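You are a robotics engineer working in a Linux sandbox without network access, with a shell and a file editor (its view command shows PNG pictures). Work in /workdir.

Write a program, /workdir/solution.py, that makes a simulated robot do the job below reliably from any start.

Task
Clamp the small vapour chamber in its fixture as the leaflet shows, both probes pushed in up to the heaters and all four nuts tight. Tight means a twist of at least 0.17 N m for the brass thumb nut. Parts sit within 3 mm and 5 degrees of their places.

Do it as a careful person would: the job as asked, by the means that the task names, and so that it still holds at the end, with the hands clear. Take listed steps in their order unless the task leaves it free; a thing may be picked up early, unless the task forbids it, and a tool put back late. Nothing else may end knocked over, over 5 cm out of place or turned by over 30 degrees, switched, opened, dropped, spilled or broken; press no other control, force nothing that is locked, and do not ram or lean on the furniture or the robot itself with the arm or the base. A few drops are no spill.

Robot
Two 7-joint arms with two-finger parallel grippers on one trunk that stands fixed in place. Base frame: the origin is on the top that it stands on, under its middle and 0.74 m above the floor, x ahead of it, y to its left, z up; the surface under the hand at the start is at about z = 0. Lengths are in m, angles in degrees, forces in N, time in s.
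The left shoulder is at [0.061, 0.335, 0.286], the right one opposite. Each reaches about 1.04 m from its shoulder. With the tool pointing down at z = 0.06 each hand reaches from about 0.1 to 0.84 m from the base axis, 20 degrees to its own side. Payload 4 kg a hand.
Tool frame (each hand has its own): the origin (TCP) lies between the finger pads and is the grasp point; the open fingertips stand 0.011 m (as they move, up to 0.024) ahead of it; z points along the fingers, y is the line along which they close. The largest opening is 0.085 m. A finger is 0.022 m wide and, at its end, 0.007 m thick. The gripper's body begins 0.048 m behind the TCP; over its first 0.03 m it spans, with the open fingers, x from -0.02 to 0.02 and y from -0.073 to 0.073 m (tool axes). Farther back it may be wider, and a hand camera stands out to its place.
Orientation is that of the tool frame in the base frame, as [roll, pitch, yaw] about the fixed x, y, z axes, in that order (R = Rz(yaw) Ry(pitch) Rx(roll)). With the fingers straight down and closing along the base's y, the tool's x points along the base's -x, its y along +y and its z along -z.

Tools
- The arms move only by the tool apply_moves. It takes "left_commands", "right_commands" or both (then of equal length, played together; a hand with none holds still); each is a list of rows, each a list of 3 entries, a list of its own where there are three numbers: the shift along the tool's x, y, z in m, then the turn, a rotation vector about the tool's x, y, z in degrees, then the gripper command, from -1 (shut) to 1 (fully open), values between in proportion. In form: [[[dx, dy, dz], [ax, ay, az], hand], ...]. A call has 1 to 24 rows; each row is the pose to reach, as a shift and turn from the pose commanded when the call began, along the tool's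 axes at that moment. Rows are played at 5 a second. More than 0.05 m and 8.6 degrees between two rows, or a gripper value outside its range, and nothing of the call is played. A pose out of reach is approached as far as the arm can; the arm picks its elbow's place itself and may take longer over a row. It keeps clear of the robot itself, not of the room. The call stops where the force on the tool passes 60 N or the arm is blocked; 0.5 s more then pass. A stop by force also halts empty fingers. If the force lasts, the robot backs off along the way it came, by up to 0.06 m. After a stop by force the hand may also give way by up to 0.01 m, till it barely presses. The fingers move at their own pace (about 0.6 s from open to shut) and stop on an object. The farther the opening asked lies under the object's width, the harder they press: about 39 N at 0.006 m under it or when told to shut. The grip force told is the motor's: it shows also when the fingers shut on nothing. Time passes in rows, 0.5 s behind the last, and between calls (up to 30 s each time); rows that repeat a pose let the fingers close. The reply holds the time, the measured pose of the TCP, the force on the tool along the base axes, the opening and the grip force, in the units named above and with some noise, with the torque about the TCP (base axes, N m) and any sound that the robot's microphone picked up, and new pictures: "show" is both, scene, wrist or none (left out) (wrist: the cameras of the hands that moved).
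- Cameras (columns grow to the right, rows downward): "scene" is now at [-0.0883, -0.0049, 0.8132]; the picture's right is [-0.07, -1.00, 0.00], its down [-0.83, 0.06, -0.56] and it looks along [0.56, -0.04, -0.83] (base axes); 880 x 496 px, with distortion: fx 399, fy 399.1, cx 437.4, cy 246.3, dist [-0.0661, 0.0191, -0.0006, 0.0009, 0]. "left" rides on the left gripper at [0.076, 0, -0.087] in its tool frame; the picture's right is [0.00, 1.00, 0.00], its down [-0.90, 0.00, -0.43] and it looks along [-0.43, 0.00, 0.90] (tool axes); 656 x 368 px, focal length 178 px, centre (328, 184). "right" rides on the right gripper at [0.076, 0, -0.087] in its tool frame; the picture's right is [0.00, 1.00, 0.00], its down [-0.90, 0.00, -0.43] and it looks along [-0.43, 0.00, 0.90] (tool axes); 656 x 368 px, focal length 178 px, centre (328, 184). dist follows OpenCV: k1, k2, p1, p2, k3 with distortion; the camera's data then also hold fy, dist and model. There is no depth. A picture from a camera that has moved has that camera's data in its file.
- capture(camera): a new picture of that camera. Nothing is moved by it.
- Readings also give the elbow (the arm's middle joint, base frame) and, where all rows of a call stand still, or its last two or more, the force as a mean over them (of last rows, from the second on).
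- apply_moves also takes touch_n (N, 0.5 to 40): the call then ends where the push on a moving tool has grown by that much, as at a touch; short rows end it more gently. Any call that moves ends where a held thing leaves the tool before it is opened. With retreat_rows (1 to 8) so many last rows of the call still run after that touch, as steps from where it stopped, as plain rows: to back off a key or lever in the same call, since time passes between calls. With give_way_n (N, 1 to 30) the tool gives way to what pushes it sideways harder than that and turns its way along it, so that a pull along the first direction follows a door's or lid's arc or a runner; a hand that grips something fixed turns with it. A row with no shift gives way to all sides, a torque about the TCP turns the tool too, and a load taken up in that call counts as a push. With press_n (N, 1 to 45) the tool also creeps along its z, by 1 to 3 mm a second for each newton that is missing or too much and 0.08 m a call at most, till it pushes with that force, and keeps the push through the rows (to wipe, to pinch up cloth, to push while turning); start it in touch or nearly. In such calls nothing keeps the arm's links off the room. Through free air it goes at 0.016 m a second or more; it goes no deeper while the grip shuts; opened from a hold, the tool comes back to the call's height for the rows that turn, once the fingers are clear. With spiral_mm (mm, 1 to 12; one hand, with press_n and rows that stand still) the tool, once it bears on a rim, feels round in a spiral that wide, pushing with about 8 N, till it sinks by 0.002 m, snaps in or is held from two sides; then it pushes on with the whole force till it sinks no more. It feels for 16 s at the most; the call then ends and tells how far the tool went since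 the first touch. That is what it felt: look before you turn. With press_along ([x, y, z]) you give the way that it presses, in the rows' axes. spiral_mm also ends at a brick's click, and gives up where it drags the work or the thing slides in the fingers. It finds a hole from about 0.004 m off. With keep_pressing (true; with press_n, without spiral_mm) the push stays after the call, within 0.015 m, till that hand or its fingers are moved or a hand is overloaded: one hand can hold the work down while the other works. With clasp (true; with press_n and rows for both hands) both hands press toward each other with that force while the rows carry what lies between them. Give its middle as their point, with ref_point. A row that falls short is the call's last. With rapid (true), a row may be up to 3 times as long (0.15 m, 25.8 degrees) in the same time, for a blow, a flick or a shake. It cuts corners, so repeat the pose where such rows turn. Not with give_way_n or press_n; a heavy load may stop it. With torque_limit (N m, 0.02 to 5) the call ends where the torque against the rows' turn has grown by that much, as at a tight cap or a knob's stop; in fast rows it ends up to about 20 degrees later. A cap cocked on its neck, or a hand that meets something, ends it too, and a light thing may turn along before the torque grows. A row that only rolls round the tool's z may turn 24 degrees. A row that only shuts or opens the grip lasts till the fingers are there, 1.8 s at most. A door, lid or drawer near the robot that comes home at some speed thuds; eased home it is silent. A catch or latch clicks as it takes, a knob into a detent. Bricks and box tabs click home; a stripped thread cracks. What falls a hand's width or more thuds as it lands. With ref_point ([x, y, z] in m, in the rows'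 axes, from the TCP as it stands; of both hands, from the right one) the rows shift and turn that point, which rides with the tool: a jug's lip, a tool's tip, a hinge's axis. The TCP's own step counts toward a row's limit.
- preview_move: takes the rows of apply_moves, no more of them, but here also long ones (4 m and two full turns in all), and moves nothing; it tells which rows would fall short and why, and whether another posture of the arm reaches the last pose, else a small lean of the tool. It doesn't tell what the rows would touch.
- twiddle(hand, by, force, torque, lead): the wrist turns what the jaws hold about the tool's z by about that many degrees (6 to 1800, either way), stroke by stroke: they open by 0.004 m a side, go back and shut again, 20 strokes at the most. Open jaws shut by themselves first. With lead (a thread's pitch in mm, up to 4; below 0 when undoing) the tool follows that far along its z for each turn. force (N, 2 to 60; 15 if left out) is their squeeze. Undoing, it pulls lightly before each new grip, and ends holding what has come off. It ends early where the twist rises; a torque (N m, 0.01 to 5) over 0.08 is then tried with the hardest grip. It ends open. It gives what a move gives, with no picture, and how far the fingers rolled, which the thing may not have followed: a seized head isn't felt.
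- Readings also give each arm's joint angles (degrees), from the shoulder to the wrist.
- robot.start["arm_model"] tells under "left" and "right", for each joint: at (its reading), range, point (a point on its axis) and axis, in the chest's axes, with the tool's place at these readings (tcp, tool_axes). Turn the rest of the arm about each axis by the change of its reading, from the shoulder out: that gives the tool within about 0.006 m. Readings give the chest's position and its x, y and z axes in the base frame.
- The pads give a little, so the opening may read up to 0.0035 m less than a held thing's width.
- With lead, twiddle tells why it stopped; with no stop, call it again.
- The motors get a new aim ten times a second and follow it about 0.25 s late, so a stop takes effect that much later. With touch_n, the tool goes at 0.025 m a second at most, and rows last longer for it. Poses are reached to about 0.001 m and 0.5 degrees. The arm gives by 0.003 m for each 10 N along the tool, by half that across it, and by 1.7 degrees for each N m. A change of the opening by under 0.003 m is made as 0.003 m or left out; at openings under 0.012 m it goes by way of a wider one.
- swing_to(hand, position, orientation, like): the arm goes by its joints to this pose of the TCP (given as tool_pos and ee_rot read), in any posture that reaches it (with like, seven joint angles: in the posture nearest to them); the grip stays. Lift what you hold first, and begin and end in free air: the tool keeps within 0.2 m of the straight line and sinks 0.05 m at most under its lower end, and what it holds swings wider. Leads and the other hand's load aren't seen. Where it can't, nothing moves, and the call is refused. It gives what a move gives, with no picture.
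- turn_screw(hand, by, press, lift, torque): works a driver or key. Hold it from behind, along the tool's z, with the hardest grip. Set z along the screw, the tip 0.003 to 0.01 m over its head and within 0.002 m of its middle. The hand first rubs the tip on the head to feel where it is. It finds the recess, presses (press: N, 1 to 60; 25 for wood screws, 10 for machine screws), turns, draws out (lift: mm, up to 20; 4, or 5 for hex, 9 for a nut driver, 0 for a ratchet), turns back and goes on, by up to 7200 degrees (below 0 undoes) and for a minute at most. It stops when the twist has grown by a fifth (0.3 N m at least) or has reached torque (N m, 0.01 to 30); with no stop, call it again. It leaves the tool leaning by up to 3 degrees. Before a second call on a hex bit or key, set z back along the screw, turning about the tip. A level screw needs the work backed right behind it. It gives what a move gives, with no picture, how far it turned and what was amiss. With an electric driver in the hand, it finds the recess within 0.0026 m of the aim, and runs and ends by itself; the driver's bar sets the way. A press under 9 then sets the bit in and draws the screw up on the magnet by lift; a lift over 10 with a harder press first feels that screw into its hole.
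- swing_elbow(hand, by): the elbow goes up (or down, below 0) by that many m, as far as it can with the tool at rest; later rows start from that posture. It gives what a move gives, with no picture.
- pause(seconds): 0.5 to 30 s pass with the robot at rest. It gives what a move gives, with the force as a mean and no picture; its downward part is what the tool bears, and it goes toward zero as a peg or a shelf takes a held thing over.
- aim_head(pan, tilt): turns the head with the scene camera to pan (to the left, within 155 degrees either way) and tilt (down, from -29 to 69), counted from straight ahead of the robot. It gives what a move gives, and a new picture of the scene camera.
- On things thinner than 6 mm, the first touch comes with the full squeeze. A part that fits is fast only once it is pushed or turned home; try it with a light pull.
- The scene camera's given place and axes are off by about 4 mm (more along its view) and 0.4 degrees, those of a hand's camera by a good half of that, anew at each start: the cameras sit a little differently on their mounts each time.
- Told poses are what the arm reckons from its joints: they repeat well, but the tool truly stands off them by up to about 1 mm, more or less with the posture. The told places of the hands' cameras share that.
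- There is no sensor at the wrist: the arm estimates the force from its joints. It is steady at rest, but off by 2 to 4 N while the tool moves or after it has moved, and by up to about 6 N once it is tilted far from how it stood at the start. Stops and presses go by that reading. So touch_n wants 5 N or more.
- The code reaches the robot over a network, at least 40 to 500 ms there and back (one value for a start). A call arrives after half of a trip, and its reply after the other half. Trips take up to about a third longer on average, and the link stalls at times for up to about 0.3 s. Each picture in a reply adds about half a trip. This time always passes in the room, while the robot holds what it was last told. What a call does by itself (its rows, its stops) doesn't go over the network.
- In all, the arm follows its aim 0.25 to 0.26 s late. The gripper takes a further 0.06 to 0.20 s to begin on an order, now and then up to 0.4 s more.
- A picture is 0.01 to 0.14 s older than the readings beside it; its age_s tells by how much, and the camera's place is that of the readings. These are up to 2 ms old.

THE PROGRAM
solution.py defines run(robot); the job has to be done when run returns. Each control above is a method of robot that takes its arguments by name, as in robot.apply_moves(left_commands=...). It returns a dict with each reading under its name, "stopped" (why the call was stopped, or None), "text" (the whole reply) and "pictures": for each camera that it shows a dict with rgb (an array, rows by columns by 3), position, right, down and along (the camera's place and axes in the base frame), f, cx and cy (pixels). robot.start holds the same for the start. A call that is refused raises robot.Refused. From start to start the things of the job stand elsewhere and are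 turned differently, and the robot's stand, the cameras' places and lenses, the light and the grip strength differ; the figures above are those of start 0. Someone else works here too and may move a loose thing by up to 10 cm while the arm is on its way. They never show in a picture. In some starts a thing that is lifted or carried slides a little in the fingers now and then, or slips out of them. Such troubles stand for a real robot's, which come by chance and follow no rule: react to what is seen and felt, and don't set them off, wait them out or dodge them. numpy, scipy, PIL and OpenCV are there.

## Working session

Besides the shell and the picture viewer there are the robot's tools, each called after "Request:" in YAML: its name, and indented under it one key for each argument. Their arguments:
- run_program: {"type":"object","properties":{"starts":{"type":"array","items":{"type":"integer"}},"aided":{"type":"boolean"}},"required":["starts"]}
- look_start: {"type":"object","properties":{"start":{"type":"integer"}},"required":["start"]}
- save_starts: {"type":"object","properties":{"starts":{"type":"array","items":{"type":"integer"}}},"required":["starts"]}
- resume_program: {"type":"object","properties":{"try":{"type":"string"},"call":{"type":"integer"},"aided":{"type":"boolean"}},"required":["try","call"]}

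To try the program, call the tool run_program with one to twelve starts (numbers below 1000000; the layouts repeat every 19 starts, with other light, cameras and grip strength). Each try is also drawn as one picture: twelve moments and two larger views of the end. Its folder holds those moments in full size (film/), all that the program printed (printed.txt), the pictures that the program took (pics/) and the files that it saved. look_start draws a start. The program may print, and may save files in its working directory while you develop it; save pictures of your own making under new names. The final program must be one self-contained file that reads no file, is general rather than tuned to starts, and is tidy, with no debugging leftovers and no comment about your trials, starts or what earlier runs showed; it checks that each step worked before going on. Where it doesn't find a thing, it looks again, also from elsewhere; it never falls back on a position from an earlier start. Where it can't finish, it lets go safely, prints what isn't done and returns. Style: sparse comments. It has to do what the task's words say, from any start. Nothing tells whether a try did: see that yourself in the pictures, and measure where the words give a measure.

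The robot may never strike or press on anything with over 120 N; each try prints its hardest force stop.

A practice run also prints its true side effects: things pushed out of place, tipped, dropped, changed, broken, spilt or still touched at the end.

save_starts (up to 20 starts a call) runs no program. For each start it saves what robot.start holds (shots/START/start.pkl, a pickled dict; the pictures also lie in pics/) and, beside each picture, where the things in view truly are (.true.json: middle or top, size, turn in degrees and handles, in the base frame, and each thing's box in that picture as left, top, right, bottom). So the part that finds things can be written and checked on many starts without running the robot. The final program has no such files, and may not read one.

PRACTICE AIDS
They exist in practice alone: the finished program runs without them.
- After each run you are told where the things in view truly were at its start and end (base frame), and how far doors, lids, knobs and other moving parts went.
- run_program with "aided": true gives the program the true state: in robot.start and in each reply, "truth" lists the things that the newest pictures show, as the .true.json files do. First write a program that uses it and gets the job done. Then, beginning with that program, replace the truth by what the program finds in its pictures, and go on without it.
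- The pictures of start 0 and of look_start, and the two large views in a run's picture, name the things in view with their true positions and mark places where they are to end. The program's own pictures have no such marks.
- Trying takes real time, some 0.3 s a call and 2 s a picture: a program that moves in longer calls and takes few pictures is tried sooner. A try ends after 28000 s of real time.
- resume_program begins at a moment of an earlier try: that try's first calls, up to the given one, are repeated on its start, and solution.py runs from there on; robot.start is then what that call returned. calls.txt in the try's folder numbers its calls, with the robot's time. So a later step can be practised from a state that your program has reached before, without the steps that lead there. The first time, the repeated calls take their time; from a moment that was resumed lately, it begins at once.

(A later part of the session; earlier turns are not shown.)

```bash
cd /workdir && cat src/b_vision.py
```

```text
# ---------------------------------------------------------------- pictures

NO_BOXES = np.zeros((0, 4, 4))
OPPONENT = np.array([[0.25, 0.35, 0.2], [1.1, -1.1, 0.0], [0.35, 0.35, -0.7]], np.float32)
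FLAT = (20, 20, 0, 0, 0, 20)


def sample(image, uv, how=cv2.INTER_LINEAR):
    """The image at points given as (rows, columns, 2)."""
    return cv2.remap(image, np.ascontiguousarray(uv, np.float32), None, how, borderMode=cv2.BORDER_REPLICATE)


class View:
    """A picture, balanced on the green mat and sorted by colour, with the pose of its camera."""

    def __init__(self, picture, screens=NO_BOXES):
        self.focal = np.array([picture["f"], picture.get("fy", picture["f"])])
        self.centre = np.array([picture["cx"], picture["cy"]]) - 0.5
        self.pose = frame(*np.multiply(picture["position"], 1000))
        self.pose[:3, :3] = Rotation.from_matrix(np.c_[picture["right"], picture["down"], picture["along"]]).as_matrix()
        self.screens = screens
        rgb = np.asarray(picture["rgb"], np.float32)
        if picture.get("dist") is not None:
            lens = np.array([[self.focal[0], 0, self.centre[0]], [0, self.focal[1], self.centre[1]], [0, 0, 1]])
            rgb = cv2.undistort(rgb, lens, np.asarray(picture["dist"], float))
        self.size = np.array(rgb.shape[1::-1])
        self.sort_colours(cv2.GaussianBlur(rgb, (0, 0), 0.6))

    def sort_colours(self, rgb):
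        red, blue = (np.log((rgb[..., k] + 6) / (rgb[..., 1] + 6)) for k in (0, 2))
        green = (red < -0.12) & (red + blue < -0.25) & (blue < 0.15) & (blue > -0.6) & (rgb[..., 1] > 35)
        if green.mean() > 0.02:
            cast = np.exp([-0.31 - np.median(red[green]), 0, -0.16 - np.median(blue[green])])
            gains = cast * 120 / np.median(rgb[..., 1][green])
        else:
            gains = np.ones(3)
        glare = rgb[..., 1] > 235
        rgb = rgb * gains.astype(np.float32)
        self.image = rgb @ OPPONENT.T
        hue, depth, value = cv2.split(cv2.cvtColor(cv2.GaussianBlur(rgb, (0, 0), 0.6), cv2.COLOR_RGB2HSV))
        hue = wrap(hue - 90) + 90
        warm = (depth > 0.17) & (depth * value > 14)
        mat = (hue > 95) & (hue < 190) & (depth > 0.085) & (depth * value > 7) & (value > 22) & ~glare
        self.value = value
        self.colours = {
            "mat": mat,
            "red": warm & (hue < 19),
            "copper": warm & (hue > 14) & (hue < 37),
            "yellow": warm & (hue > 35) & (hue < 68),
            "pale": (depth < 0.17) & (value > 60) & ~mat | glare,
            "glare": glare,
            "black": (value < 45) & ~mat & ~warm | (value < 150) & (depth < 0.3) & (hue > 200),
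        }

    @property
    def eye(self):
        return self.pose[:3, 3]

    def project(self, points):
        local = (points - self.eye) @ self.pose[:3, :3]
        return local[..., :2] / np.maximum(local[..., 2:], 1) * self.focal + self.centre

    def ground(self, uv, z):
        """Where the rays of these pixels meet the level z."""
        uv = np.atleast_2d(uv)
        rays = np.c_[(uv - self.centre) / self.focal, np.ones(len(uv))] @ self.pose[:3, :3].T
        return self.eye + rays * (z - self.eye[2]) / np.minimum(rays[:, 2:], -1e-3)

    def sees(self, points, margin=3):
        uv = self.project(points)
        within = ((uv > margin) & (uv < self.size - 1 - margin)).all(1)
        return within & ~hidden(points, self.eye, self.screens)

    def has(self, colour, points):
        uv = np.clip(np.round(self.project(points)), 0, self.size - 1).astype(int)
        return self.colours[colour][uv[..., 1], uv[..., 0]]

    def cover(self, boxes):
        """A mask of what the boxes take up in the picture."""
        mask = np.zeros(self.size[::-1], np.uint8)
        for points in corners(boxes):
            if ((points - self.eye) @ self.pose[:3, 2]).min() > 10:
                cv2.fillConvexPoly(mask, cv2.convexHull(np.round(self.project(points)).astype(np.int32)), 1)
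        return mask > 0

    def pixel(self, point):
        """The size of a pixel at that point."""
        return max(1.0, (point - self.eye) @ self.pose[:3, 2]) / self.focal[0]

    def edges(self, shape, pose):
        """The visible edge points of a shape, with their pixels, normals and lengths in the picture."""
        points, steps = shape.edges(apply(inv(pose), self.eye))
        points, steps = apply(pose, points), steps @ pose[:3, :3].T
        seen = self.sees(points)
        points, steps = points[seen], steps[seen]
        uv = self.project(points)
        along = self.project(points + steps) - uv
        length = norm(along, axis=1) + 1e-9
        return points, uv, along[:, ::-1] * (1, -1) / length[:, None], length

    def contrast(self, uv, normals, half=0.75, how=cv2.INTER_LINEAR):
        return norm(sample(self.image, uv + half * normals, how) - sample(self.image, uv - half * normals, how), axis=-1)

    def nearest_edges(self, uv, normals, reach):
        """How far along each normal the likeliest edge lies, and how much it counts."""
        offsets = np.arange(-reach - 1, reach + 1.01, 0.25)
        strength = self.contrast(uv[:, None] + normals[:, None] * offsets[:, None], normals[:, None], 0.5, cv2.INTER_CUBIC)
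        before, middle, after = strength[:, :-2], strength[:, 1:-1], strength[:, 2:]
        merit = middle * np.exp(-0.5 * (offsets[1:-1] / (0.7 * reach)) ** 2) * (middle >= before) * (middle >= after)
        rows, best = np.arange(len(uv)), merit.argmax(1)
        a, b, c = before[rows, best], middle[rows, best], after[rows, best]
        shift = offsets[1:-1][best] + 0.125 * (a - c) / np.minimum(a - 2 * b + c, -1e-6)
        return shift, np.clip((b - 4) / 12, 0, 1) * (merit[rows, best] > 0)


def edge_equations(shape, pose, view, reach):
    """Linear equations for the shift and turn of a shape, with their errors and weights."""
    points, uv, normals, length = view.edges(shape, pose)
    if len(points) < 4:
        return np.zeros((0, 6)), np.zeros(0), np.zeros(0)
    error, weight = view.nearest_edges(uv, normals, reach)
    slope = np.stack([((view.project(points + 0.1 * a) - uv) * normals).sum(1) * 10 for a in (X, Y, Z)], 1)
    return np.c_[slope, np.radians(np.cross(points - pose[:3, 3], slope))], error, weight * np.minimum(length, 1.5)


def fit(shape, pose, views, freedom=FLAT, reach=3.0, axes=np.eye(3)):
    """Moves a shape till its edges lie on those in the views.

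    freedom tells how far off its shift and turn along the axes may be.
    """
    basis = np.kron(np.eye(2), axes) * freedom
    total = np.zeros(6)
    for width in (reach, max(1.5, 0.6 * reach), max(1.2, 0.35 * reach), 1.2, 1.0):
        rows, error, weight = (np.concatenate(a) for a in zip(*(edge_equations(shape, pose, v, width) for v in views)))
        rows = rows @ basis
        step = np.zeros(6)
        for _ in range(4):
            trust = 1.5 * weight / (1 + ((error - rows @ step) / (0.35 * width)) ** 2)
            step = np.linalg.solve(rows.T * trust @ rows + np.eye(6), rows.T * trust @ error - total)
        total += step
        pose = moved(pose, *np.split(basis @ step, 2))
    return pose


def support(shape, pose, view):
    """The share of a shape's visible edges that the picture bears out."""
    points, uv, normals, length = view.edges(shape, pose)
    if length.sum() < 10:
        return 0.0
    error, weight = view.nearest_edges(uv, normals, 1.5)
    return float(np.average(weight * np.exp(-0.5 * (error / 0.6) ** 2), weights=length))


def best_match(shape, poses, shifts, view, half=1.0):
    """Of the poses, each tried at all the shifts, the one that lies best on the picture's edges."""
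    best = (0.0, poses[0])
    for pose in poses:
        points, _, normals, length = view.edges(shape, pose)
        if len(points) < 4:
            continue
        some = slice(None, None, 1 + len(points) // 120)
        strength = view.contrast(view.project(points[some] + shifts[:, None]), normals[some], half)
        scores = strength / (strength + 40) @ length[some] / length[some].sum()
        if scores.max() > best[0]:
            best = (scores.max(), moved(pose, shifts[scores.argmax()]))
    return best[1]


def lattice(reach, step, first=X, second=Y):
    ticks = np.arange(-round(reach / step), round(reach / step) + 1) * step
    return np.array([a * first + b * second for a in ticks for b in ticks])


# ---------------------------------------------------------------- finding things

COLOUR = {"cradle": "red", "heater": "copper", "chamber": "copper", "probe": "yellow", "nut": "yellow",
          "sleeve": "pale", "sink": "black"}
SHINY = ("heater", "chamber", "nut")
AREAS = {"cradle": (1500, 8000), "heater": (120, 1500), "chamber": (1200, 7000), "probe": (200, 1600),
         "nut": (130, 1600), "sleeve": (60, 1100), "sink": (4000, 26000)}
LYING = frame(roll=90)
CLOSE = 1.3


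class Part:
    """A part as last seen: how sure that was, and the size of a pixel on it."""

    def __init__(self, kind, pose, score=1.0, pixel=1.0):
        self.kind, self.pose, self.score, self.pixel = kind, pose, score, pixel
        self.shape = SHAPES[kind]

    @property
    def boxes(self):
        return self.pose @ self.shape.boxes

    @property
    def spot(self):
        return self.pose[:3, 3]

    def shows_in(self, view):
        return view.sees(apply(self.pose, self.shape.half * CORNERS[1::2])).all()

    def overlaps(self, other):
        doubt = 4 * max(self.pixel, other.pixel)
        if self.kind == other.kind:
            return distance(self.pose, other.pose) < self.shape.half[:2].min() + doubt
        return any((np.abs(apply(inv(a.pose), b.spot))[:2] < a.shape.half[:2] + doubt).all()
                   for a, b in ((self, other), (other, self)))


def upper_face(kind, pose):
    """Points on the side of a part that looks up. Its other sides may mirror the mat."""
    half = SHAPES[kind].half
    up = np.abs(pose[2, :3]).argmax()
    if not SYMMETRY[kind] and up == 2:
        return apply(pose, level(circle(0.72 * half[0], 16), half[2] * np.sign(pose[2, 2])))
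    if not SYMMETRY[kind]:
        return apply(pose, np.outer(np.linspace(-0.8, 0.8, 9), half * Z)) + half[0] * Z
    first, second = np.delete(np.diag(half), up, 0)
    return apply(pose, lattice(0.7, 0.35, first, second) + np.diag(half)[up] * np.sign(pose[2, up]))


def surroundings(kind, pose, view):
    """Pixels just outside the outline of a part."""
    hull = cv2.convexHull(view.project(apply(pose, SHAPES[kind].body)).astype(np.float32))[:, 0]
    rim = np.concatenate([np.linspace(a, b, 2 + int(norm(b - a) / 2))[1:] for a, b in zip(hull, np.roll(hull, 1, 0))])
    outward = rim - rim.mean(0)
    uv = np.clip(np.round(rim + 3.5 * outward / (norm(outward, axis=1, keepdims=True) + 1e-9)), 0, view.size - 1).astype(int)
    return uv[:, 1], uv[:, 0]


def coloured(kind, points, view):
    own = view.has(COLOUR[kind], points) | (kind in SHINY) & view.has("glare", points)
    return min(1.0, (own & view.sees(points)).mean() / 0.75)


def marks(kind, pose, view):
    """Tells like parts apart by their bore, and the chamber's ends by its label and tube."""
    if kind == "chamber":
        label = apply(pose, lattice(1, 0.5, 9 * X, 2.5 * Y) + (0, -16, 2))
        tube = apply(pose, [(x, 12, 0) for x in range(44, 54, 2)])
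        return 0.4 + 0.4 * min(1.0, 2 * view.has("pale", label).mean()) + 0.2 * (1 - view.has("mat", tube).mean())
    if kind in ("cradle", "sink") or tilt_of(pose) > 45:
        return 1.0
    spots = pose[:3, 3] + level(np.r_[[(0, 0)], circle(5.8, 8)], SHAPES[kind].half[2])
    light = sample(view.value, view.project(spots)[None])[0]
    bore = np.clip((1 - light[0] / (np.median(light[1:]) + 1)) / 0.25, 0, 1)
    return 1 - 0.5 * bore if SYMMETRY[kind] else 0.6 + 0.4 * bore


def likeness(kind, pose, view):
    """How well edges and colours in the view agree with such a part in that pose, from 0 to 1."""
    shape, around = SHAPES[kind], surroundings(kind, pose, view)
    shown = view.sees(apply(pose, shape.body), 0).mean()
    apart = (1 - 0.8 * view.colours[COLOUR[kind]][around].mean()) * min(1.0, 0.5 + view.colours["mat"][around].mean())
    return float(np.sqrt(support(shape, pose, view) * shown) * coloured(kind, upper_face(kind, pose), view)
                 * apart * marks(kind, pose, view))


def stances(kind, yaws, close):
    """The ways in which a part may rest, in groups of like poses. Toppled ones are told only from close by."""
    turns = np.arange(0, 180, 12.0)
    toppled = [[frame(yaw=a) @ LYING for a in turns]] * close
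    if kind in ("sleeve", "nut"):
        return [[frame()]] + toppled
    if kind == "heater":
        return [[frame(yaw=a / 2) for a in turns]] + toppled
    return [[frame(yaw=a + end) for a in yaws] for end in ((0, 180) if SYMMETRY[kind] == 360 else (0,))]


def steady(kind, pose):
    """The freedom of a part that keeps its height and its tilt."""
    return 20, 20, 0, 0, 0, 20 * (SYMMETRY[kind] > 0 or tilt_of(pose) > 45)


def reading(kind, pose, view):
    """A part in that pose, rated by the view; one that stands square on the mat is the likelier."""
    odd = tilt_of(pose) > 1 or pose[2, 3] > SHAPES[kind].half[2] + 4
    return Part(kind, pose, likeness(kind, pose, view) * (0.85 if odd else 1), view.pixel(pose[:3, 3]))


def recognise(kind, spot, yaw, view, floor=0.0):
    """The best reading of a patch at that spot as a part of this kind."""
    shape, pixel = SHAPES[kind], view.pixel(spot)
    size = shape.half.max()
    shifts = lattice(max(4.0, 2 * pixel, 0.2 * size), max(0.9 * pixel, 0.035 * size))
    parts = []
    for group in stances(kind, yaw + np.arange(-12, 13, 4.0), int(pixel < CLOSE)):
        poses = [moved(p, (spot[0], spot[1], floor + shape.rest_height(p))) for p in group]
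        parts.append(reading(kind, fit(shape, best_match(shape, poses, shifts, view), [view], steady(kind, poses[0]), 2), view))
    best = max(parts, key=lambda p: p.score)
    if kind == "chamber" and 0.1 < best.score < 0.85 and pixel < 2:
        best = max(parts + list(propped(best, view)), key=lambda p: p.score)
    return best


def propped(part, view):
    """Readings of a flat part that lies partly or wholly on something."""
    for roll, pitch in ((0, 0), (20, 0), (-20, 0), (0, 11), (0, -11), (15, 8), (15, -8), (-15, 8), (-15, -8)):
        pose = part.pose @ frame(pitch=pitch, roll=roll)
        height = part.shape.rest_height(pose) if roll or pitch else REST_TOP
        pose[:3, 3] = view.ground(view.project(part.spot), height)[0]
        pose = best_match(part.shape, [pose @ frame(yaw=a) for a in (-8, -4, 0, 4, 8)], lattice(4, part.pixel), view)
        pose = fit(part.shape, pose, [view], (5, 5, 5, 8, 8, 5), 3)
        lowest = pose[2, 3] - part.shape.rest_height(pose)
        if abs(lowest) < 3.5 and tilt_of(pose) > 4 or abs(lowest - REST_TOP) < 5 and tilt_of(pose) < 5:
            for end in (0, 180):
                yield reading(part.kind, fit(part.shape, pose @ frame(yaw=end), [view], (2, 2, 3, 3, 3, 2), 1.5), view)


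def patches(view, colour, known):
    """The outlines of the patches of a colour outside the known things, and of the holes in them."""
    mask = view.colours[colour].astype(np.uint8)
    if colour in ("pale", "black"):
        mask = cv2.morphologyEx(mask, cv2.MORPH_OPEN, np.ones((2, 2) if colour == "pale" else (3, 3), np.uint8))
    if colour != "pale":
        mask = cv2.morphologyEx(mask, cv2.MORPH_CLOSE, np.ones((3, 3), np.uint8))
    outlines = cv2.findContours(mask * ~known, cv2.RETR_LIST, cv2.CHAIN_APPROX_NONE)[0]
    holes = cv2.findContours(view.colours[colour].astype(np.uint8), cv2.RETR_LIST, cv2.CHAIN_APPROX_NONE)[0]
    return [[c[:, 0].astype(float) for c in found if len(c) >= 4 and sense * cv2.contourArea(c, True) > 0]
            for found, sense in ((outlines, -1), (holes, 1))]


def proposals(view, kind, known, floor=0.0):
    """Spots, each with a yaw, where a part of this kind may be."""
    half, apart, found = SHAPES[kind].half[2], max(4.0, 0.2 * SHAPES[kind].half.max()), []
    for colour in [COLOUR[kind]] + ["glare"] * (kind in SHINY):
        outlines, holes = patches(view, colour, known)
        tries = [(c, share * half, AREAS[kind]) for c in outlines for share in (1.1, 2)]
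        tries += [(c, 2 * half, (6, 90)) for c in holes if not SYMMETRY[kind]]
        for contour, height, (least, most) in tries:
            rim = view.ground(contour, floor + height)[:, :2].astype(np.float32)
            middle, sides, angle = cv2.minAreaRect(rim)
            spot = np.r_[middle, floor + half]
            if least < cv2.contourArea(cv2.convexHull(rim)) < most and all(norm(spot - s) > apart for s, _ in found):
                found.append((spot, angle + 90 * (sides[0] < sides[1])))
    return found


def sifted(parts):
    """The parts that are likely enough and have no better rival in their place."""
    kept = []
    for part in sorted(parts, key=lambda p: -p.score):
        if part.score > 0.3 and not any(part.overlaps(other) for other in kept):
            kept.append(part)
    return kept


def find_fixture(view):
    """The fixture's two poses, since its front is hard to tell, and how sure they are: a grey oblong on green."""
    step = 4
    xs, ys = np.arange(-100, 1100, step), np.arange(-750, 750, step)
    points = np.stack([*np.meshgrid(xs, ys, indexing="ij"), np.full((len(xs), len(ys)), PLATE_TOP)], -1)
    seen = view.sees(points.reshape(-1, 3)).reshape(points.shape[:2])
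    grey, mat = ((view.has(c, points) & seen).astype(np.float32) for c in ("pale", "mat"))
    cells = np.stack(np.meshgrid(*[np.arange(-38, 39) * step] * 2, indexing="ij"), -1)
    best = (0.0, frame())
    for yaw in range(0, 180, 4):
        outside = (np.abs(cells @ frame(yaw=yaw)[:2, :2]) - (75, 90)).max(2)
        face, border = ((outside < -2) & (outside > -22)).astype(np.float32), ((outside > 5) & (outside < 20)).astype(np.float32)
        scores = cv2.filter2D(grey, -1, face / face.sum()) * cv2.filter2D(mat, -1, border / border.sum())
        i, j = np.unravel_index(scores.argmax(), scores.shape)
        if scores[i, j] > best[0]:
            best = (scores[i, j], frame(xs[i], ys[j], 0, yaw))
    return [fit(PLATE, best[1] @ frame(yaw=end) @ frame(23), [view], reach=4) for end in (0, 180)], float(best[0])


def find_leaflet(view, fixture):
    """The pose of the leaflet behind the fixture, and how sure it is: a pale sheet on green."""
    up, across = (SHEET[3] - SHEET[0]) / norm(SHEET[3] - SHEET[0]), np.linspace(-190, 190, 12)

    def border(margin):
        foot = [SHEET[0] * Z + y * Y - margin * up for y in across]
        return np.array(foot + [SHEET[0] * Z + s * (210 + margin) * Y + t * up for s in (1, -1) for t in range(20, 200, 25)])

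    inner, outer = np.r_[border(-4), border(-12)], np.r_[border(6), border(16)]
    shifts = (lattice(150, 6) + 190 * X) @ fixture[:3, :3].T
    best = (0.0, fixture @ frame(120))
    for yaw in range(-24, 25, 2):
        pose = fixture @ frame(yaw=yaw)
        scores = (view.has("pale", apply(pose, inner) + shifts[:, None]).mean(1)
                  * view.has("mat", apply(pose, outer) + shifts[:, None]).mean(1))
        if scores.max() > best[0]:
            best = (scores.max(), moved(pose, shifts[scores.argmax()]))
    return fit(LEAFLET, best[1], [view], reach=2), float(best[0])
```

```bash
cd /workdir && cat src/c_motion.py src/d_plan.py src/e_bench.py
```

```text
# ---------------------------------------------------------------- arms

DOWN = np.diag([-1.0, 1, -1, 1])
CAMERA = frame(75.7, 0, -86.3) @ frame(pitch=-25.5) @ frame(yaw=90)
WIDEST = 85
UPPER_ARM, FOREARM, WRIST = 421, 314, 309.5
TRUNK = np.array([box((-70, 45), (-35, 35), (0, 900)), box((-55, 55), (-50, 50), (0, 25))])
PALM = [box((-38, 38), (-38, 38), (-130, -66)), box((-45, 45), (-45, 45), (-WRIST - 40, -130)),
        box((38, 106), (-23, 23), (-124, -78)), box((-58, -38), (-25, 25), (-128, -78)),
        box((38, 90), (-48, 48), (-192, -133))]


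class Trouble(Exception):
    """A step did not go as it should."""


def tool(x, y, z, yaw, pitch=0.0):
    return frame(x, y, z, yaw, -pitch) @ DOWN


def backed(pose, by):
    return pose @ frame(z=-by)


def tips(width):
    """How far the fingertips stand ahead of the TCP."""
    return np.sqrt(57.15 ** 2 - (width / 2 - 5.4) ** 2) - 32.7


def hand(width):
    """The gripper as boxes in the tool frame; the first two are the pads."""
    half, tip = width / 2, tips(width)
    finger = [(11, half, half + 7.5, tip - 38, tip), (9, half + 7.5, half + 15, tip - 38, tip - 5),
              (19, half, half + 31, tip - 58, tip - 38)]
    return np.array([box((-x, x), (s * a, s * b), (top, end)) for x, a, b, top, end in finger for s in (1, -1)]
                    + [box((-20, 20), (-max(63, half + 31), max(63, half + 31)), (-90, min(-48, tip - 58)))] + PALM)


def pad_edges(width):
    """The edges of the open pads that stand out in a hand's own picture."""
    tip = tips(width) + 0.6
    ends = [((-10.8, 0, -33), (-10.8, 0, -3)), ((-8, 0, 0), (8.5, 0, 0)), ((10.6, 1.6, -33), (10.6, 1.6, -3)),
            ((10.6, 0.7, 0), (10.6, 6, 0)), ((10.6, 2.2, -36.9), (10.6, 6, -36.9))]
    return Shape([], [], [(np.add(e, (0, width / 2, tip)) * (1, s, 1), X) for e in ends for s in (1, -1)])


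def between(a, b, step=45.0, turn=8.0, spin=0.0):
    """Poses on the straight way from a to b, with so many degrees of it as a turn about the upright."""
    rest = turn_between(a, moved(b, turn=-spin * Z))
    shift = b[:3, 3] - a[:3, 3]
    count = int(max(1, np.ceil(norm(shift) / step), np.ceil((abs(spin) + norm(rest)) / turn)))
    return [moved(moved(a, shift * k / count, rest * k / count), turn=spin * k / count * Z) for k in range(1, count + 1)]


class Arm:
    """One arm. It keeps the commanded pose, since rows count from that."""

    def __init__(self, robot, side):
        self.robot, self.side = robot, side
        self.sign = 1 if side == "left" else -1
        self.shoulder = 1000 * np.add(robot.start["arm_model"][side]["point"][1], robot.start["chest position"])
        self.mounts = []
        self.load, self.holding, self.balked = NO_BOXES, 0, 0
        self.home = tool(230, self.sign * 600, 370, self.sign * 180)
        self.read(robot.start)
        self.aim, self.opening = self.pose, min(WIDEST, self.width)

    def read(self, reply):
        roll, pitch, yaw = reply[f"{self.side}_ee_rot"]
        self.pose = frame(*np.multiply(reply[f"{self.side}_tool_pos"], 1000), yaw, pitch, roll)
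        self.width = 1000 * reply[f"{self.side}_gripper_width"]
        self.force = np.array(reply[f"{self.side}_force"])
        self.joints = np.array(reply[f"{self.side}_joint angles"])
        self.elbow = np.multiply(reply[f"{self.side}_elbow"], 1000)
        self.reply = reply

    def rows(self, poses):
        grip = float(np.clip(2 * self.opening / WIDEST - 1, -1, 1))
        rows, turn = [], np.zeros(3)
        for step in inv(self.aim) @ np.array(poses):
            short = turn_between(np.eye(4), step)
            turn = min(short, short * (1 - 360 / max(norm(short), 1e-9)), key=lambda t: norm(t - turn))
            rows.append([(step[:3, 3] / 1000).tolist(), turn.tolist(), grip])
        return {f"{self.side}_commands": rows}

    def play(self, poses, **options):
        """Goes through the poses and tells whether it got to the last."""
        for first in range(0, len(poses), 20):
            some = poses[first:first + 20]
            self.read(self.robot.apply_moves(**self.rows(some), **options))
            off = norm(self.pose[:3, 3] - some[-1][:3, 3]) > 8 or norm(turn_between(self.pose, some[-1])) > 3
            if self.reply["stopped"] or off or "press_n" in options:
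                self.aim = self.pose
                return False
            self.aim = some[-1]
        return True

    def move(self, pose, step=45.0, **options):
        return self.play(between(self.aim, pose, step) + [pose], **options)

    def settle(self, pose, within=0.4):
        """Goes to a pose and works off what the joints' friction leaves of the way."""
        if norm((pose - self.aim)[:3, 3]) > 0.1:
            self.move(pose, 20)
        for _ in range(2):
            off = (pose - self.pose)[:3, 3]
            if norm(off * (1, 1, 0.6)) > within:
                self.play([moved(self.aim, 0.6 * off)])

    def feel(self, goal, force, near=1.0):
        """Goes toward the goal till it is near or a touch has stopped it twice in one place."""
        for _ in range(5):
            start = self.pose[:3, 3]
            if self.move(goal, 4, touch_n=force) or min(norm(self.pose[:3, 3] - start) / 0.8,
                                                        norm((goal - self.pose)[:3, 3]) / near) < 1:
                break

    def check_load(self):
        if self.width < self.holding - 4:
            self.load, self.holding = NO_BOXES, 0
            raise Trouble("the part has slipped out of the fingers")

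    def swing(self, pose):
        like = [-self.sign * heading(pose[:3, 3] - self.shoulder), 20, 0, 95, 0, 65, self.sign * (180 - self.roll(pose))]
        angles = Rotation.from_matrix(pose[:3, :3]).as_euler("xyz", degrees=True)
        try:
            self.read(self.robot.swing_to(hand=self.side, position=(pose[:3, 3] / 1000).tolist(), orientation=angles.tolist(), like=like))
        except self.robot.Refused:
            return
        self.aim = self.pose

    def twiddle(self, by, torque):
        """Turns a nut clockwise and tells whether the twist rose to the torque."""
        self.read(self.robot.twiddle(hand=self.side, by=by, lead=1.0, torque=torque))
        self.aim, self.opening = self.pose, self.width
        return "rose to the torque" in self.reply["text"]

    def grip(self, opening):
        self.opening = opening
        self.play([self.aim] * 2)

    def look(self):
        """A picture from the hand. With the fingers wide open it also shows how the camera sits on its mount."""
        view = View(self.robot.capture(camera=self.side)["pictures"][self.side])
        view.tool = view.pose @ inv(CAMERA)
        view.tool[:3, 3] = self.pose[:3, 3]
        if self.width > WIDEST - 0.3 and len(self.mounts) < 7:
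            pads, view.pose = pad_edges(self.width), CAMERA
            shifts = np.concatenate([lattice(6, 0.5) + z * Z for z in range(-8, 9)]) @ CAMERA[:3, :3].T
            seen = fit(pads, best_match(pads, [np.eye(4)], shifts, view), [view], (3, 3, 3, 0, 0, 0), 1.5)
            self.mounts += [-seen[:3, 3]] * (support(pads, seen, view) > 0.5)
        view.pose = view.tool @ moved(CAMERA, np.median(self.mounts, 0) if self.mounts else 0)
        view.screens = view.tool @ hand(self.width)[:7]
        return view

    def links(self, pose, swivel=0.0):
        """The elbow and the wrist for a pose of the tool, the elbow swung so far from its highest."""
        wrist = apply(pose, -WRIST * Z)
        span = norm(wrist - self.shoulder)
        along = (wrist - self.shoulder) / span
        up = Z - along * along[2] - 1e-3 * X
        up = Rotation.from_rotvec(swivel * along, degrees=True).apply(up / norm(up))
        middle = np.clip((span ** 2 + UPPER_ARM ** 2 - FOREARM ** 2) / (2 * span), -UPPER_ARM, UPPER_ARM)
        return self.shoulder + middle * along + np.sqrt(UPPER_ARM ** 2 - middle ** 2) * up, wrist

    def slack(self, pose):
        """How far, in mm or degrees, a pose lies within the arm's reach."""
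        elbow, wrist = self.links(pose)
        span = norm(wrist - self.shoulder)
        bend = np.degrees(np.arccos(np.clip((wrist - elbow) @ pose[:3, 2] / FOREARM, -1, 1)))
        return min(span - 255, 726 - span, 3 * (113 - bend), 3 * (gap(self.limbs(pose), TRUNK) - 5))

    def limbs(self, pose):
        elbow, wrist = self.links(pose)
        return np.array([beam(self.shoulder, elbow, 95, 95), beam(elbow, wrist, 85, 85)])

    def roll(self, pose):
        """About where the last joint stands for a pose, from 0 to 360 over its range."""
        return (yaw_of(pose) - heading(apply(pose, -WRIST * Z) - self.shoulder)) % 360

    def spin(self, a, b):
        """The turn about the upright from pose a to pose b that keeps the last joint within its range."""
        start = self.roll(a)
        if distance(a, self.aim) < 1:
            start += 360 * round((180 - self.sign * self.joints[6] - start) / 360)
        swing = wrap(heading(apply(b, -WRIST * Z) - self.shoulder) - heading(apply(a, -WRIST * Z) - self.shoulder))
        return self.roll(b) - start + swing

    def reaches(self, poses):
        """Whether the robot's own preview passes these poses."""
        for count in (24, 12, 6):
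            some = poses[::-max(1, -(-len(poses) // count))][::-1]
            try:
                return f"{self.side} hand would fall short" not in self.robot.preview_move(**self.rows(some))
            except self.robot.Refused:
                continue
        return False


# ---------------------------------------------------------------- planning

# How a part is held: the hand's yaw on it, where the fingertips go, and the width between them.
GRIPS = {
    "cradle": [(0, (0, 0, -4), 50), (90, (0, 0, -4), 80)],
    "heater": [(0, (x, 0, 4.5), 20) for x in (0, 2.5, -2.5)],
    "probe": [(180, (0, 0, -5), 16), (0, (0, 0, -5), 16)],
    "chamber": [(0, (0, 0, -1.8), 50), (180, (0, 0, -1.8), 50), (90, (0, -2.5, -1.8), 80), (-90, (0, -2.5, -1.8), 80)],
    "sink": [(0, (0, 0, 10), 49), (90, (0, 0, 10), 76)],
    "sleeve": [(0, (0, 0, 0), 16)],
    "nut": [(0, (0, 0, -3), 25)],
}
STAND_OFF = 48


class Grasp:
    """A way to hold a part: offset is the tool's pose in the part's frame."""

    def __init__(self, kind, yaw, spot, width, pitch):
        self.width, self.pitch = width, pitch
        self.opening = min(WIDEST, width + 10)
        self.release = min(WIDEST, width + 5)
        low = spot[2] - 11 * abs(np.sin(np.radians(pitch)))
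        bottom = {"chamber": -1.8, "sink": 7}.get(kind, 2 - SHAPES[kind].half[2])
        self.offset = backed(tool(*(spot + max(0, bottom - low) * Z), yaw, pitch), tips(width))


def twins(kind, pose):
    """The poses in which a part looks the same."""
    flips = {"probe": (0, 90, 180, 270), "heater": (0, 180), "sleeve": (0, 180), "nut": (0, 180)}.get(kind, (0,))
    poses = [pose @ frame(roll=b) @ frame(yaw=a) for a in range(0, 360, SYMMETRY[kind] or 15) for b in flips]
    return [p for p in poses if p[2, 2] > -0.2]


def clearance(arm, pose, opening, room, load=NO_BOXES):
    """The room left around the hand, its load and the arm's links."""
    boxes = pose @ hand(opening)
    heights = corners(boxes)[..., 2]
    table = heights[4:].min() if heights.min() > -0.8 else -1.0
    return min(gap(np.r_[boxes, pose @ load], room), table, gap(arm.limbs(pose), room) - 10)


def strain(arm, pose, opening, room):
    """The cost of working at a pose and coming there along the tool; infinite where that is not possible."""
    if pose[2, 2] > -0.55 or arm.slack(pose) < 0:
        return np.inf
    slack = min(arm.slack(pose), arm.slack(backed(pose, STAND_OFF)))
    free = clearance(arm, pose, opening, room)
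    if slack < 0 or free < 0.3:
        return np.inf
    free = min([free] + [clearance(arm, backed(pose, by * STAND_OFF), opening, room) for by in (0.5, 1)])
    if free < 0.3:
        return np.inf
    return 12 / (free + 1) + 60 / (slack + 10) + max(0.0, abs(arm.roll(pose) - 180) - 130) / 25


def options(arm, kind, pose, grasp, opening, room):
    """The feasible ways to have a part at that pose in that grasp, as (cost, twin pose)."""
    costs = [(strain(arm, twin @ grasp.offset, opening, room), twin) for twin in twins(kind, pose)]
    return [c for c in costs if c[0] < np.inf]


def vantages(arm, spot, height, room):
    """Tool poses from which the hand's camera looks at a spot from so high above it, the easiest first."""
    poses = []
    for pitch, yaw in itertools.product((0, 20, -20, 40), range(0, 360, 20)):
        pose = tool(0, 0, 0, yaw, pitch)
        sight = pose[:3, :3] @ (-0.25, 0, 1)
        pose[:3, 3] = spot + sight * height / sight[2] - pose[:3, :3] @ CAMERA[:3, 3]
        if arm.slack(pose) > 0 and clearance(arm, pose, WIDEST, room) > 15:
            poses.append((abs(pitch) / 5 + 60 / (arm.slack(pose) + 10) + abs(arm.roll(pose) - 180) / 100, pose))
    return [pose for _, pose in sorted(poses, key=lambda p: p[0])]


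def routes(arm, goal, room):
    """Ways through free air from where the arm is to the goal, the plainest first."""
    start = arm.aim
    hub = arm.shoulder + (300, -arm.sign * 200, 0)
    ends = [clearance(arm, p, arm.opening, room, arm.load) for p in (start, goal)]
    least = min(0, arm.slack(start)) - 5

    def free(pose):
        needed = min([18] + [e + 0.3 * distance(pose, p) - 1 for e, p in zip(ends, (start, goal))])
        return arm.slack(pose) > least and clearance(arm, pose, arm.opening, room, arm.load) > needed

    for by_hub, height in [(False, 0)] + [(b, h) for h in (100, 140, 200, 280, 360) for b in (False, True)]:
        first, last = (at_height(p, max(height, p[2, 3])) for p in (start, goal))
        stops = [first] + by_hub * [tool(*hub[:2], max(height, 160), yaw_of(p)) for p in (start, goal)] + [last]
        poses = between(start, first) if height > start[2, 3] + 1 else []
        for a, b in zip(stops, stops[1:]):
            poses += between(a, b, spin=arm.spin(a, b))
        poses += between(last, goal) if height > goal[2, 3] + 1 else []
        if all(free(p) for a, b in zip([start] + poses, poses) for p in between(a, b, 23, 9)):
            yield poses


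# ---------------------------------------------------------------- the bench

class Bench:
    """What is known of the bench: the fixture, the leaflet, the loose parts and the seats that are filled."""

    def __init__(self, fixture, leaflet):
        self.fixture, self.leaflet = fixture, leaflet
        self.loose, self.filled = [], []

    def built(self, whole=True):
        """The fixture with all that has been fitted, or only the bulk of it."""
        base = [PLATE.boxes, REST] if whole else [PLATE.boxes[:1]]
        return self.fixture @ np.concatenate(base + [seat @ SHAPES[kind].boxes for kind, seat in self.filled])

    def room(self, without=None):
        return np.concatenate([self.built(), self.leaflet @ LEAFLET.boxes] + [p.boxes for p in self.loose if p is not without])

    def wanted(self, kind):
        return NEEDED[kind] - sum(k == kind for k, _ in self.filled)

    def open_mat(self, spot):
        """Whether a loose part may lie at a spot."""
        x, y, _ = apply(inv(self.leaflet), spot)
        behind = x > 210 or x > 30 and abs(y) < 200
        x, y, _ = apply(inv(self.fixture), spot)
        on_fixture = abs(x + 23) < 75 and abs(y) < 90 or abs(x + 23) < 14 and abs(y) < 116
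        return not behind and not on_fixture and x > -480 and abs(y) < 650 and 75 < norm(spot[:2]) < 1100 and spot[0] > -20

    def note(self, view):
        """Brings the list of loose parts up to date with a picture."""
        known = view.cover(np.r_[view.screens, self.fixture @ PLATE.boxes[:2], self.fixture @ REST[:1]])
        view.screens = np.concatenate([view.screens, self.built(False), self.leaflet @ LEAFLET.boxes[:1]])
        found = [reading(p.kind, fit(p.shape, p.pose, [view], steady(p.kind, p.pose)), view) for p in self.loose
                 if p.shows_in(view) and view.pixel(p.spot) < CLOSE]
        for kind in NEEDED:
            for spot, yaw in proposals(view, kind, known & (COLOUR[kind] in ("pale", "black"))) if self.wanted(kind) else ():
                if self.open_mat(spot) and view.pixel(spot) < 3.5 and view.sees(spot[None] * (1, 1, 2))[0]:
                    found.append(recognise(kind, spot, yaw, view))
        found = sifted(p for p in found if p.kind == "chamber" or gap(p.boxes[:1], self.fixture @ REST) > -1)
        for part in found:
            part.pixel *= 1 if part.shows_in(view) else 2
        kept = []
        for old in self.loose:
            if old.shows_in(view) and view.pixel(old.spot) < max(CLOSE, old.pixel):
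                if view.has("mat", old.spot) or any(old.overlaps(new) for new in found):
                    continue
                old.score *= 0.6
            elif any(old.overlaps(new) and new.pixel < old.pixel for new in found):
                continue
            kept.append(old)
        self.loose = kept + [new for new in found if not any(new.overlaps(old) for old in kept)]

    def candidates(self, kind):
        """The loose parts of a kind, the surest first."""
        return sorted((p for p in self.loose if p.kind == kind and p.score > 0.3), key=lambda p: 0.1 * p.pixel - p.score)

    def free_spots(self):
        """Spots before and beside the fixture where a part can be set down, the nearest first."""
        room = self.room()
        spots = [apply(self.fixture, s) for s in sorted(lattice(320, 40) - 23 * X, key=lambda s: norm(s * (1, 0.8, 0))) if s[0] > -190]
        return [s for s in spots if self.open_mat(s) and gap(frame(*s)[None] @ box((-60, 60), (-60, 60), (0, 30)), room) > 20]
```

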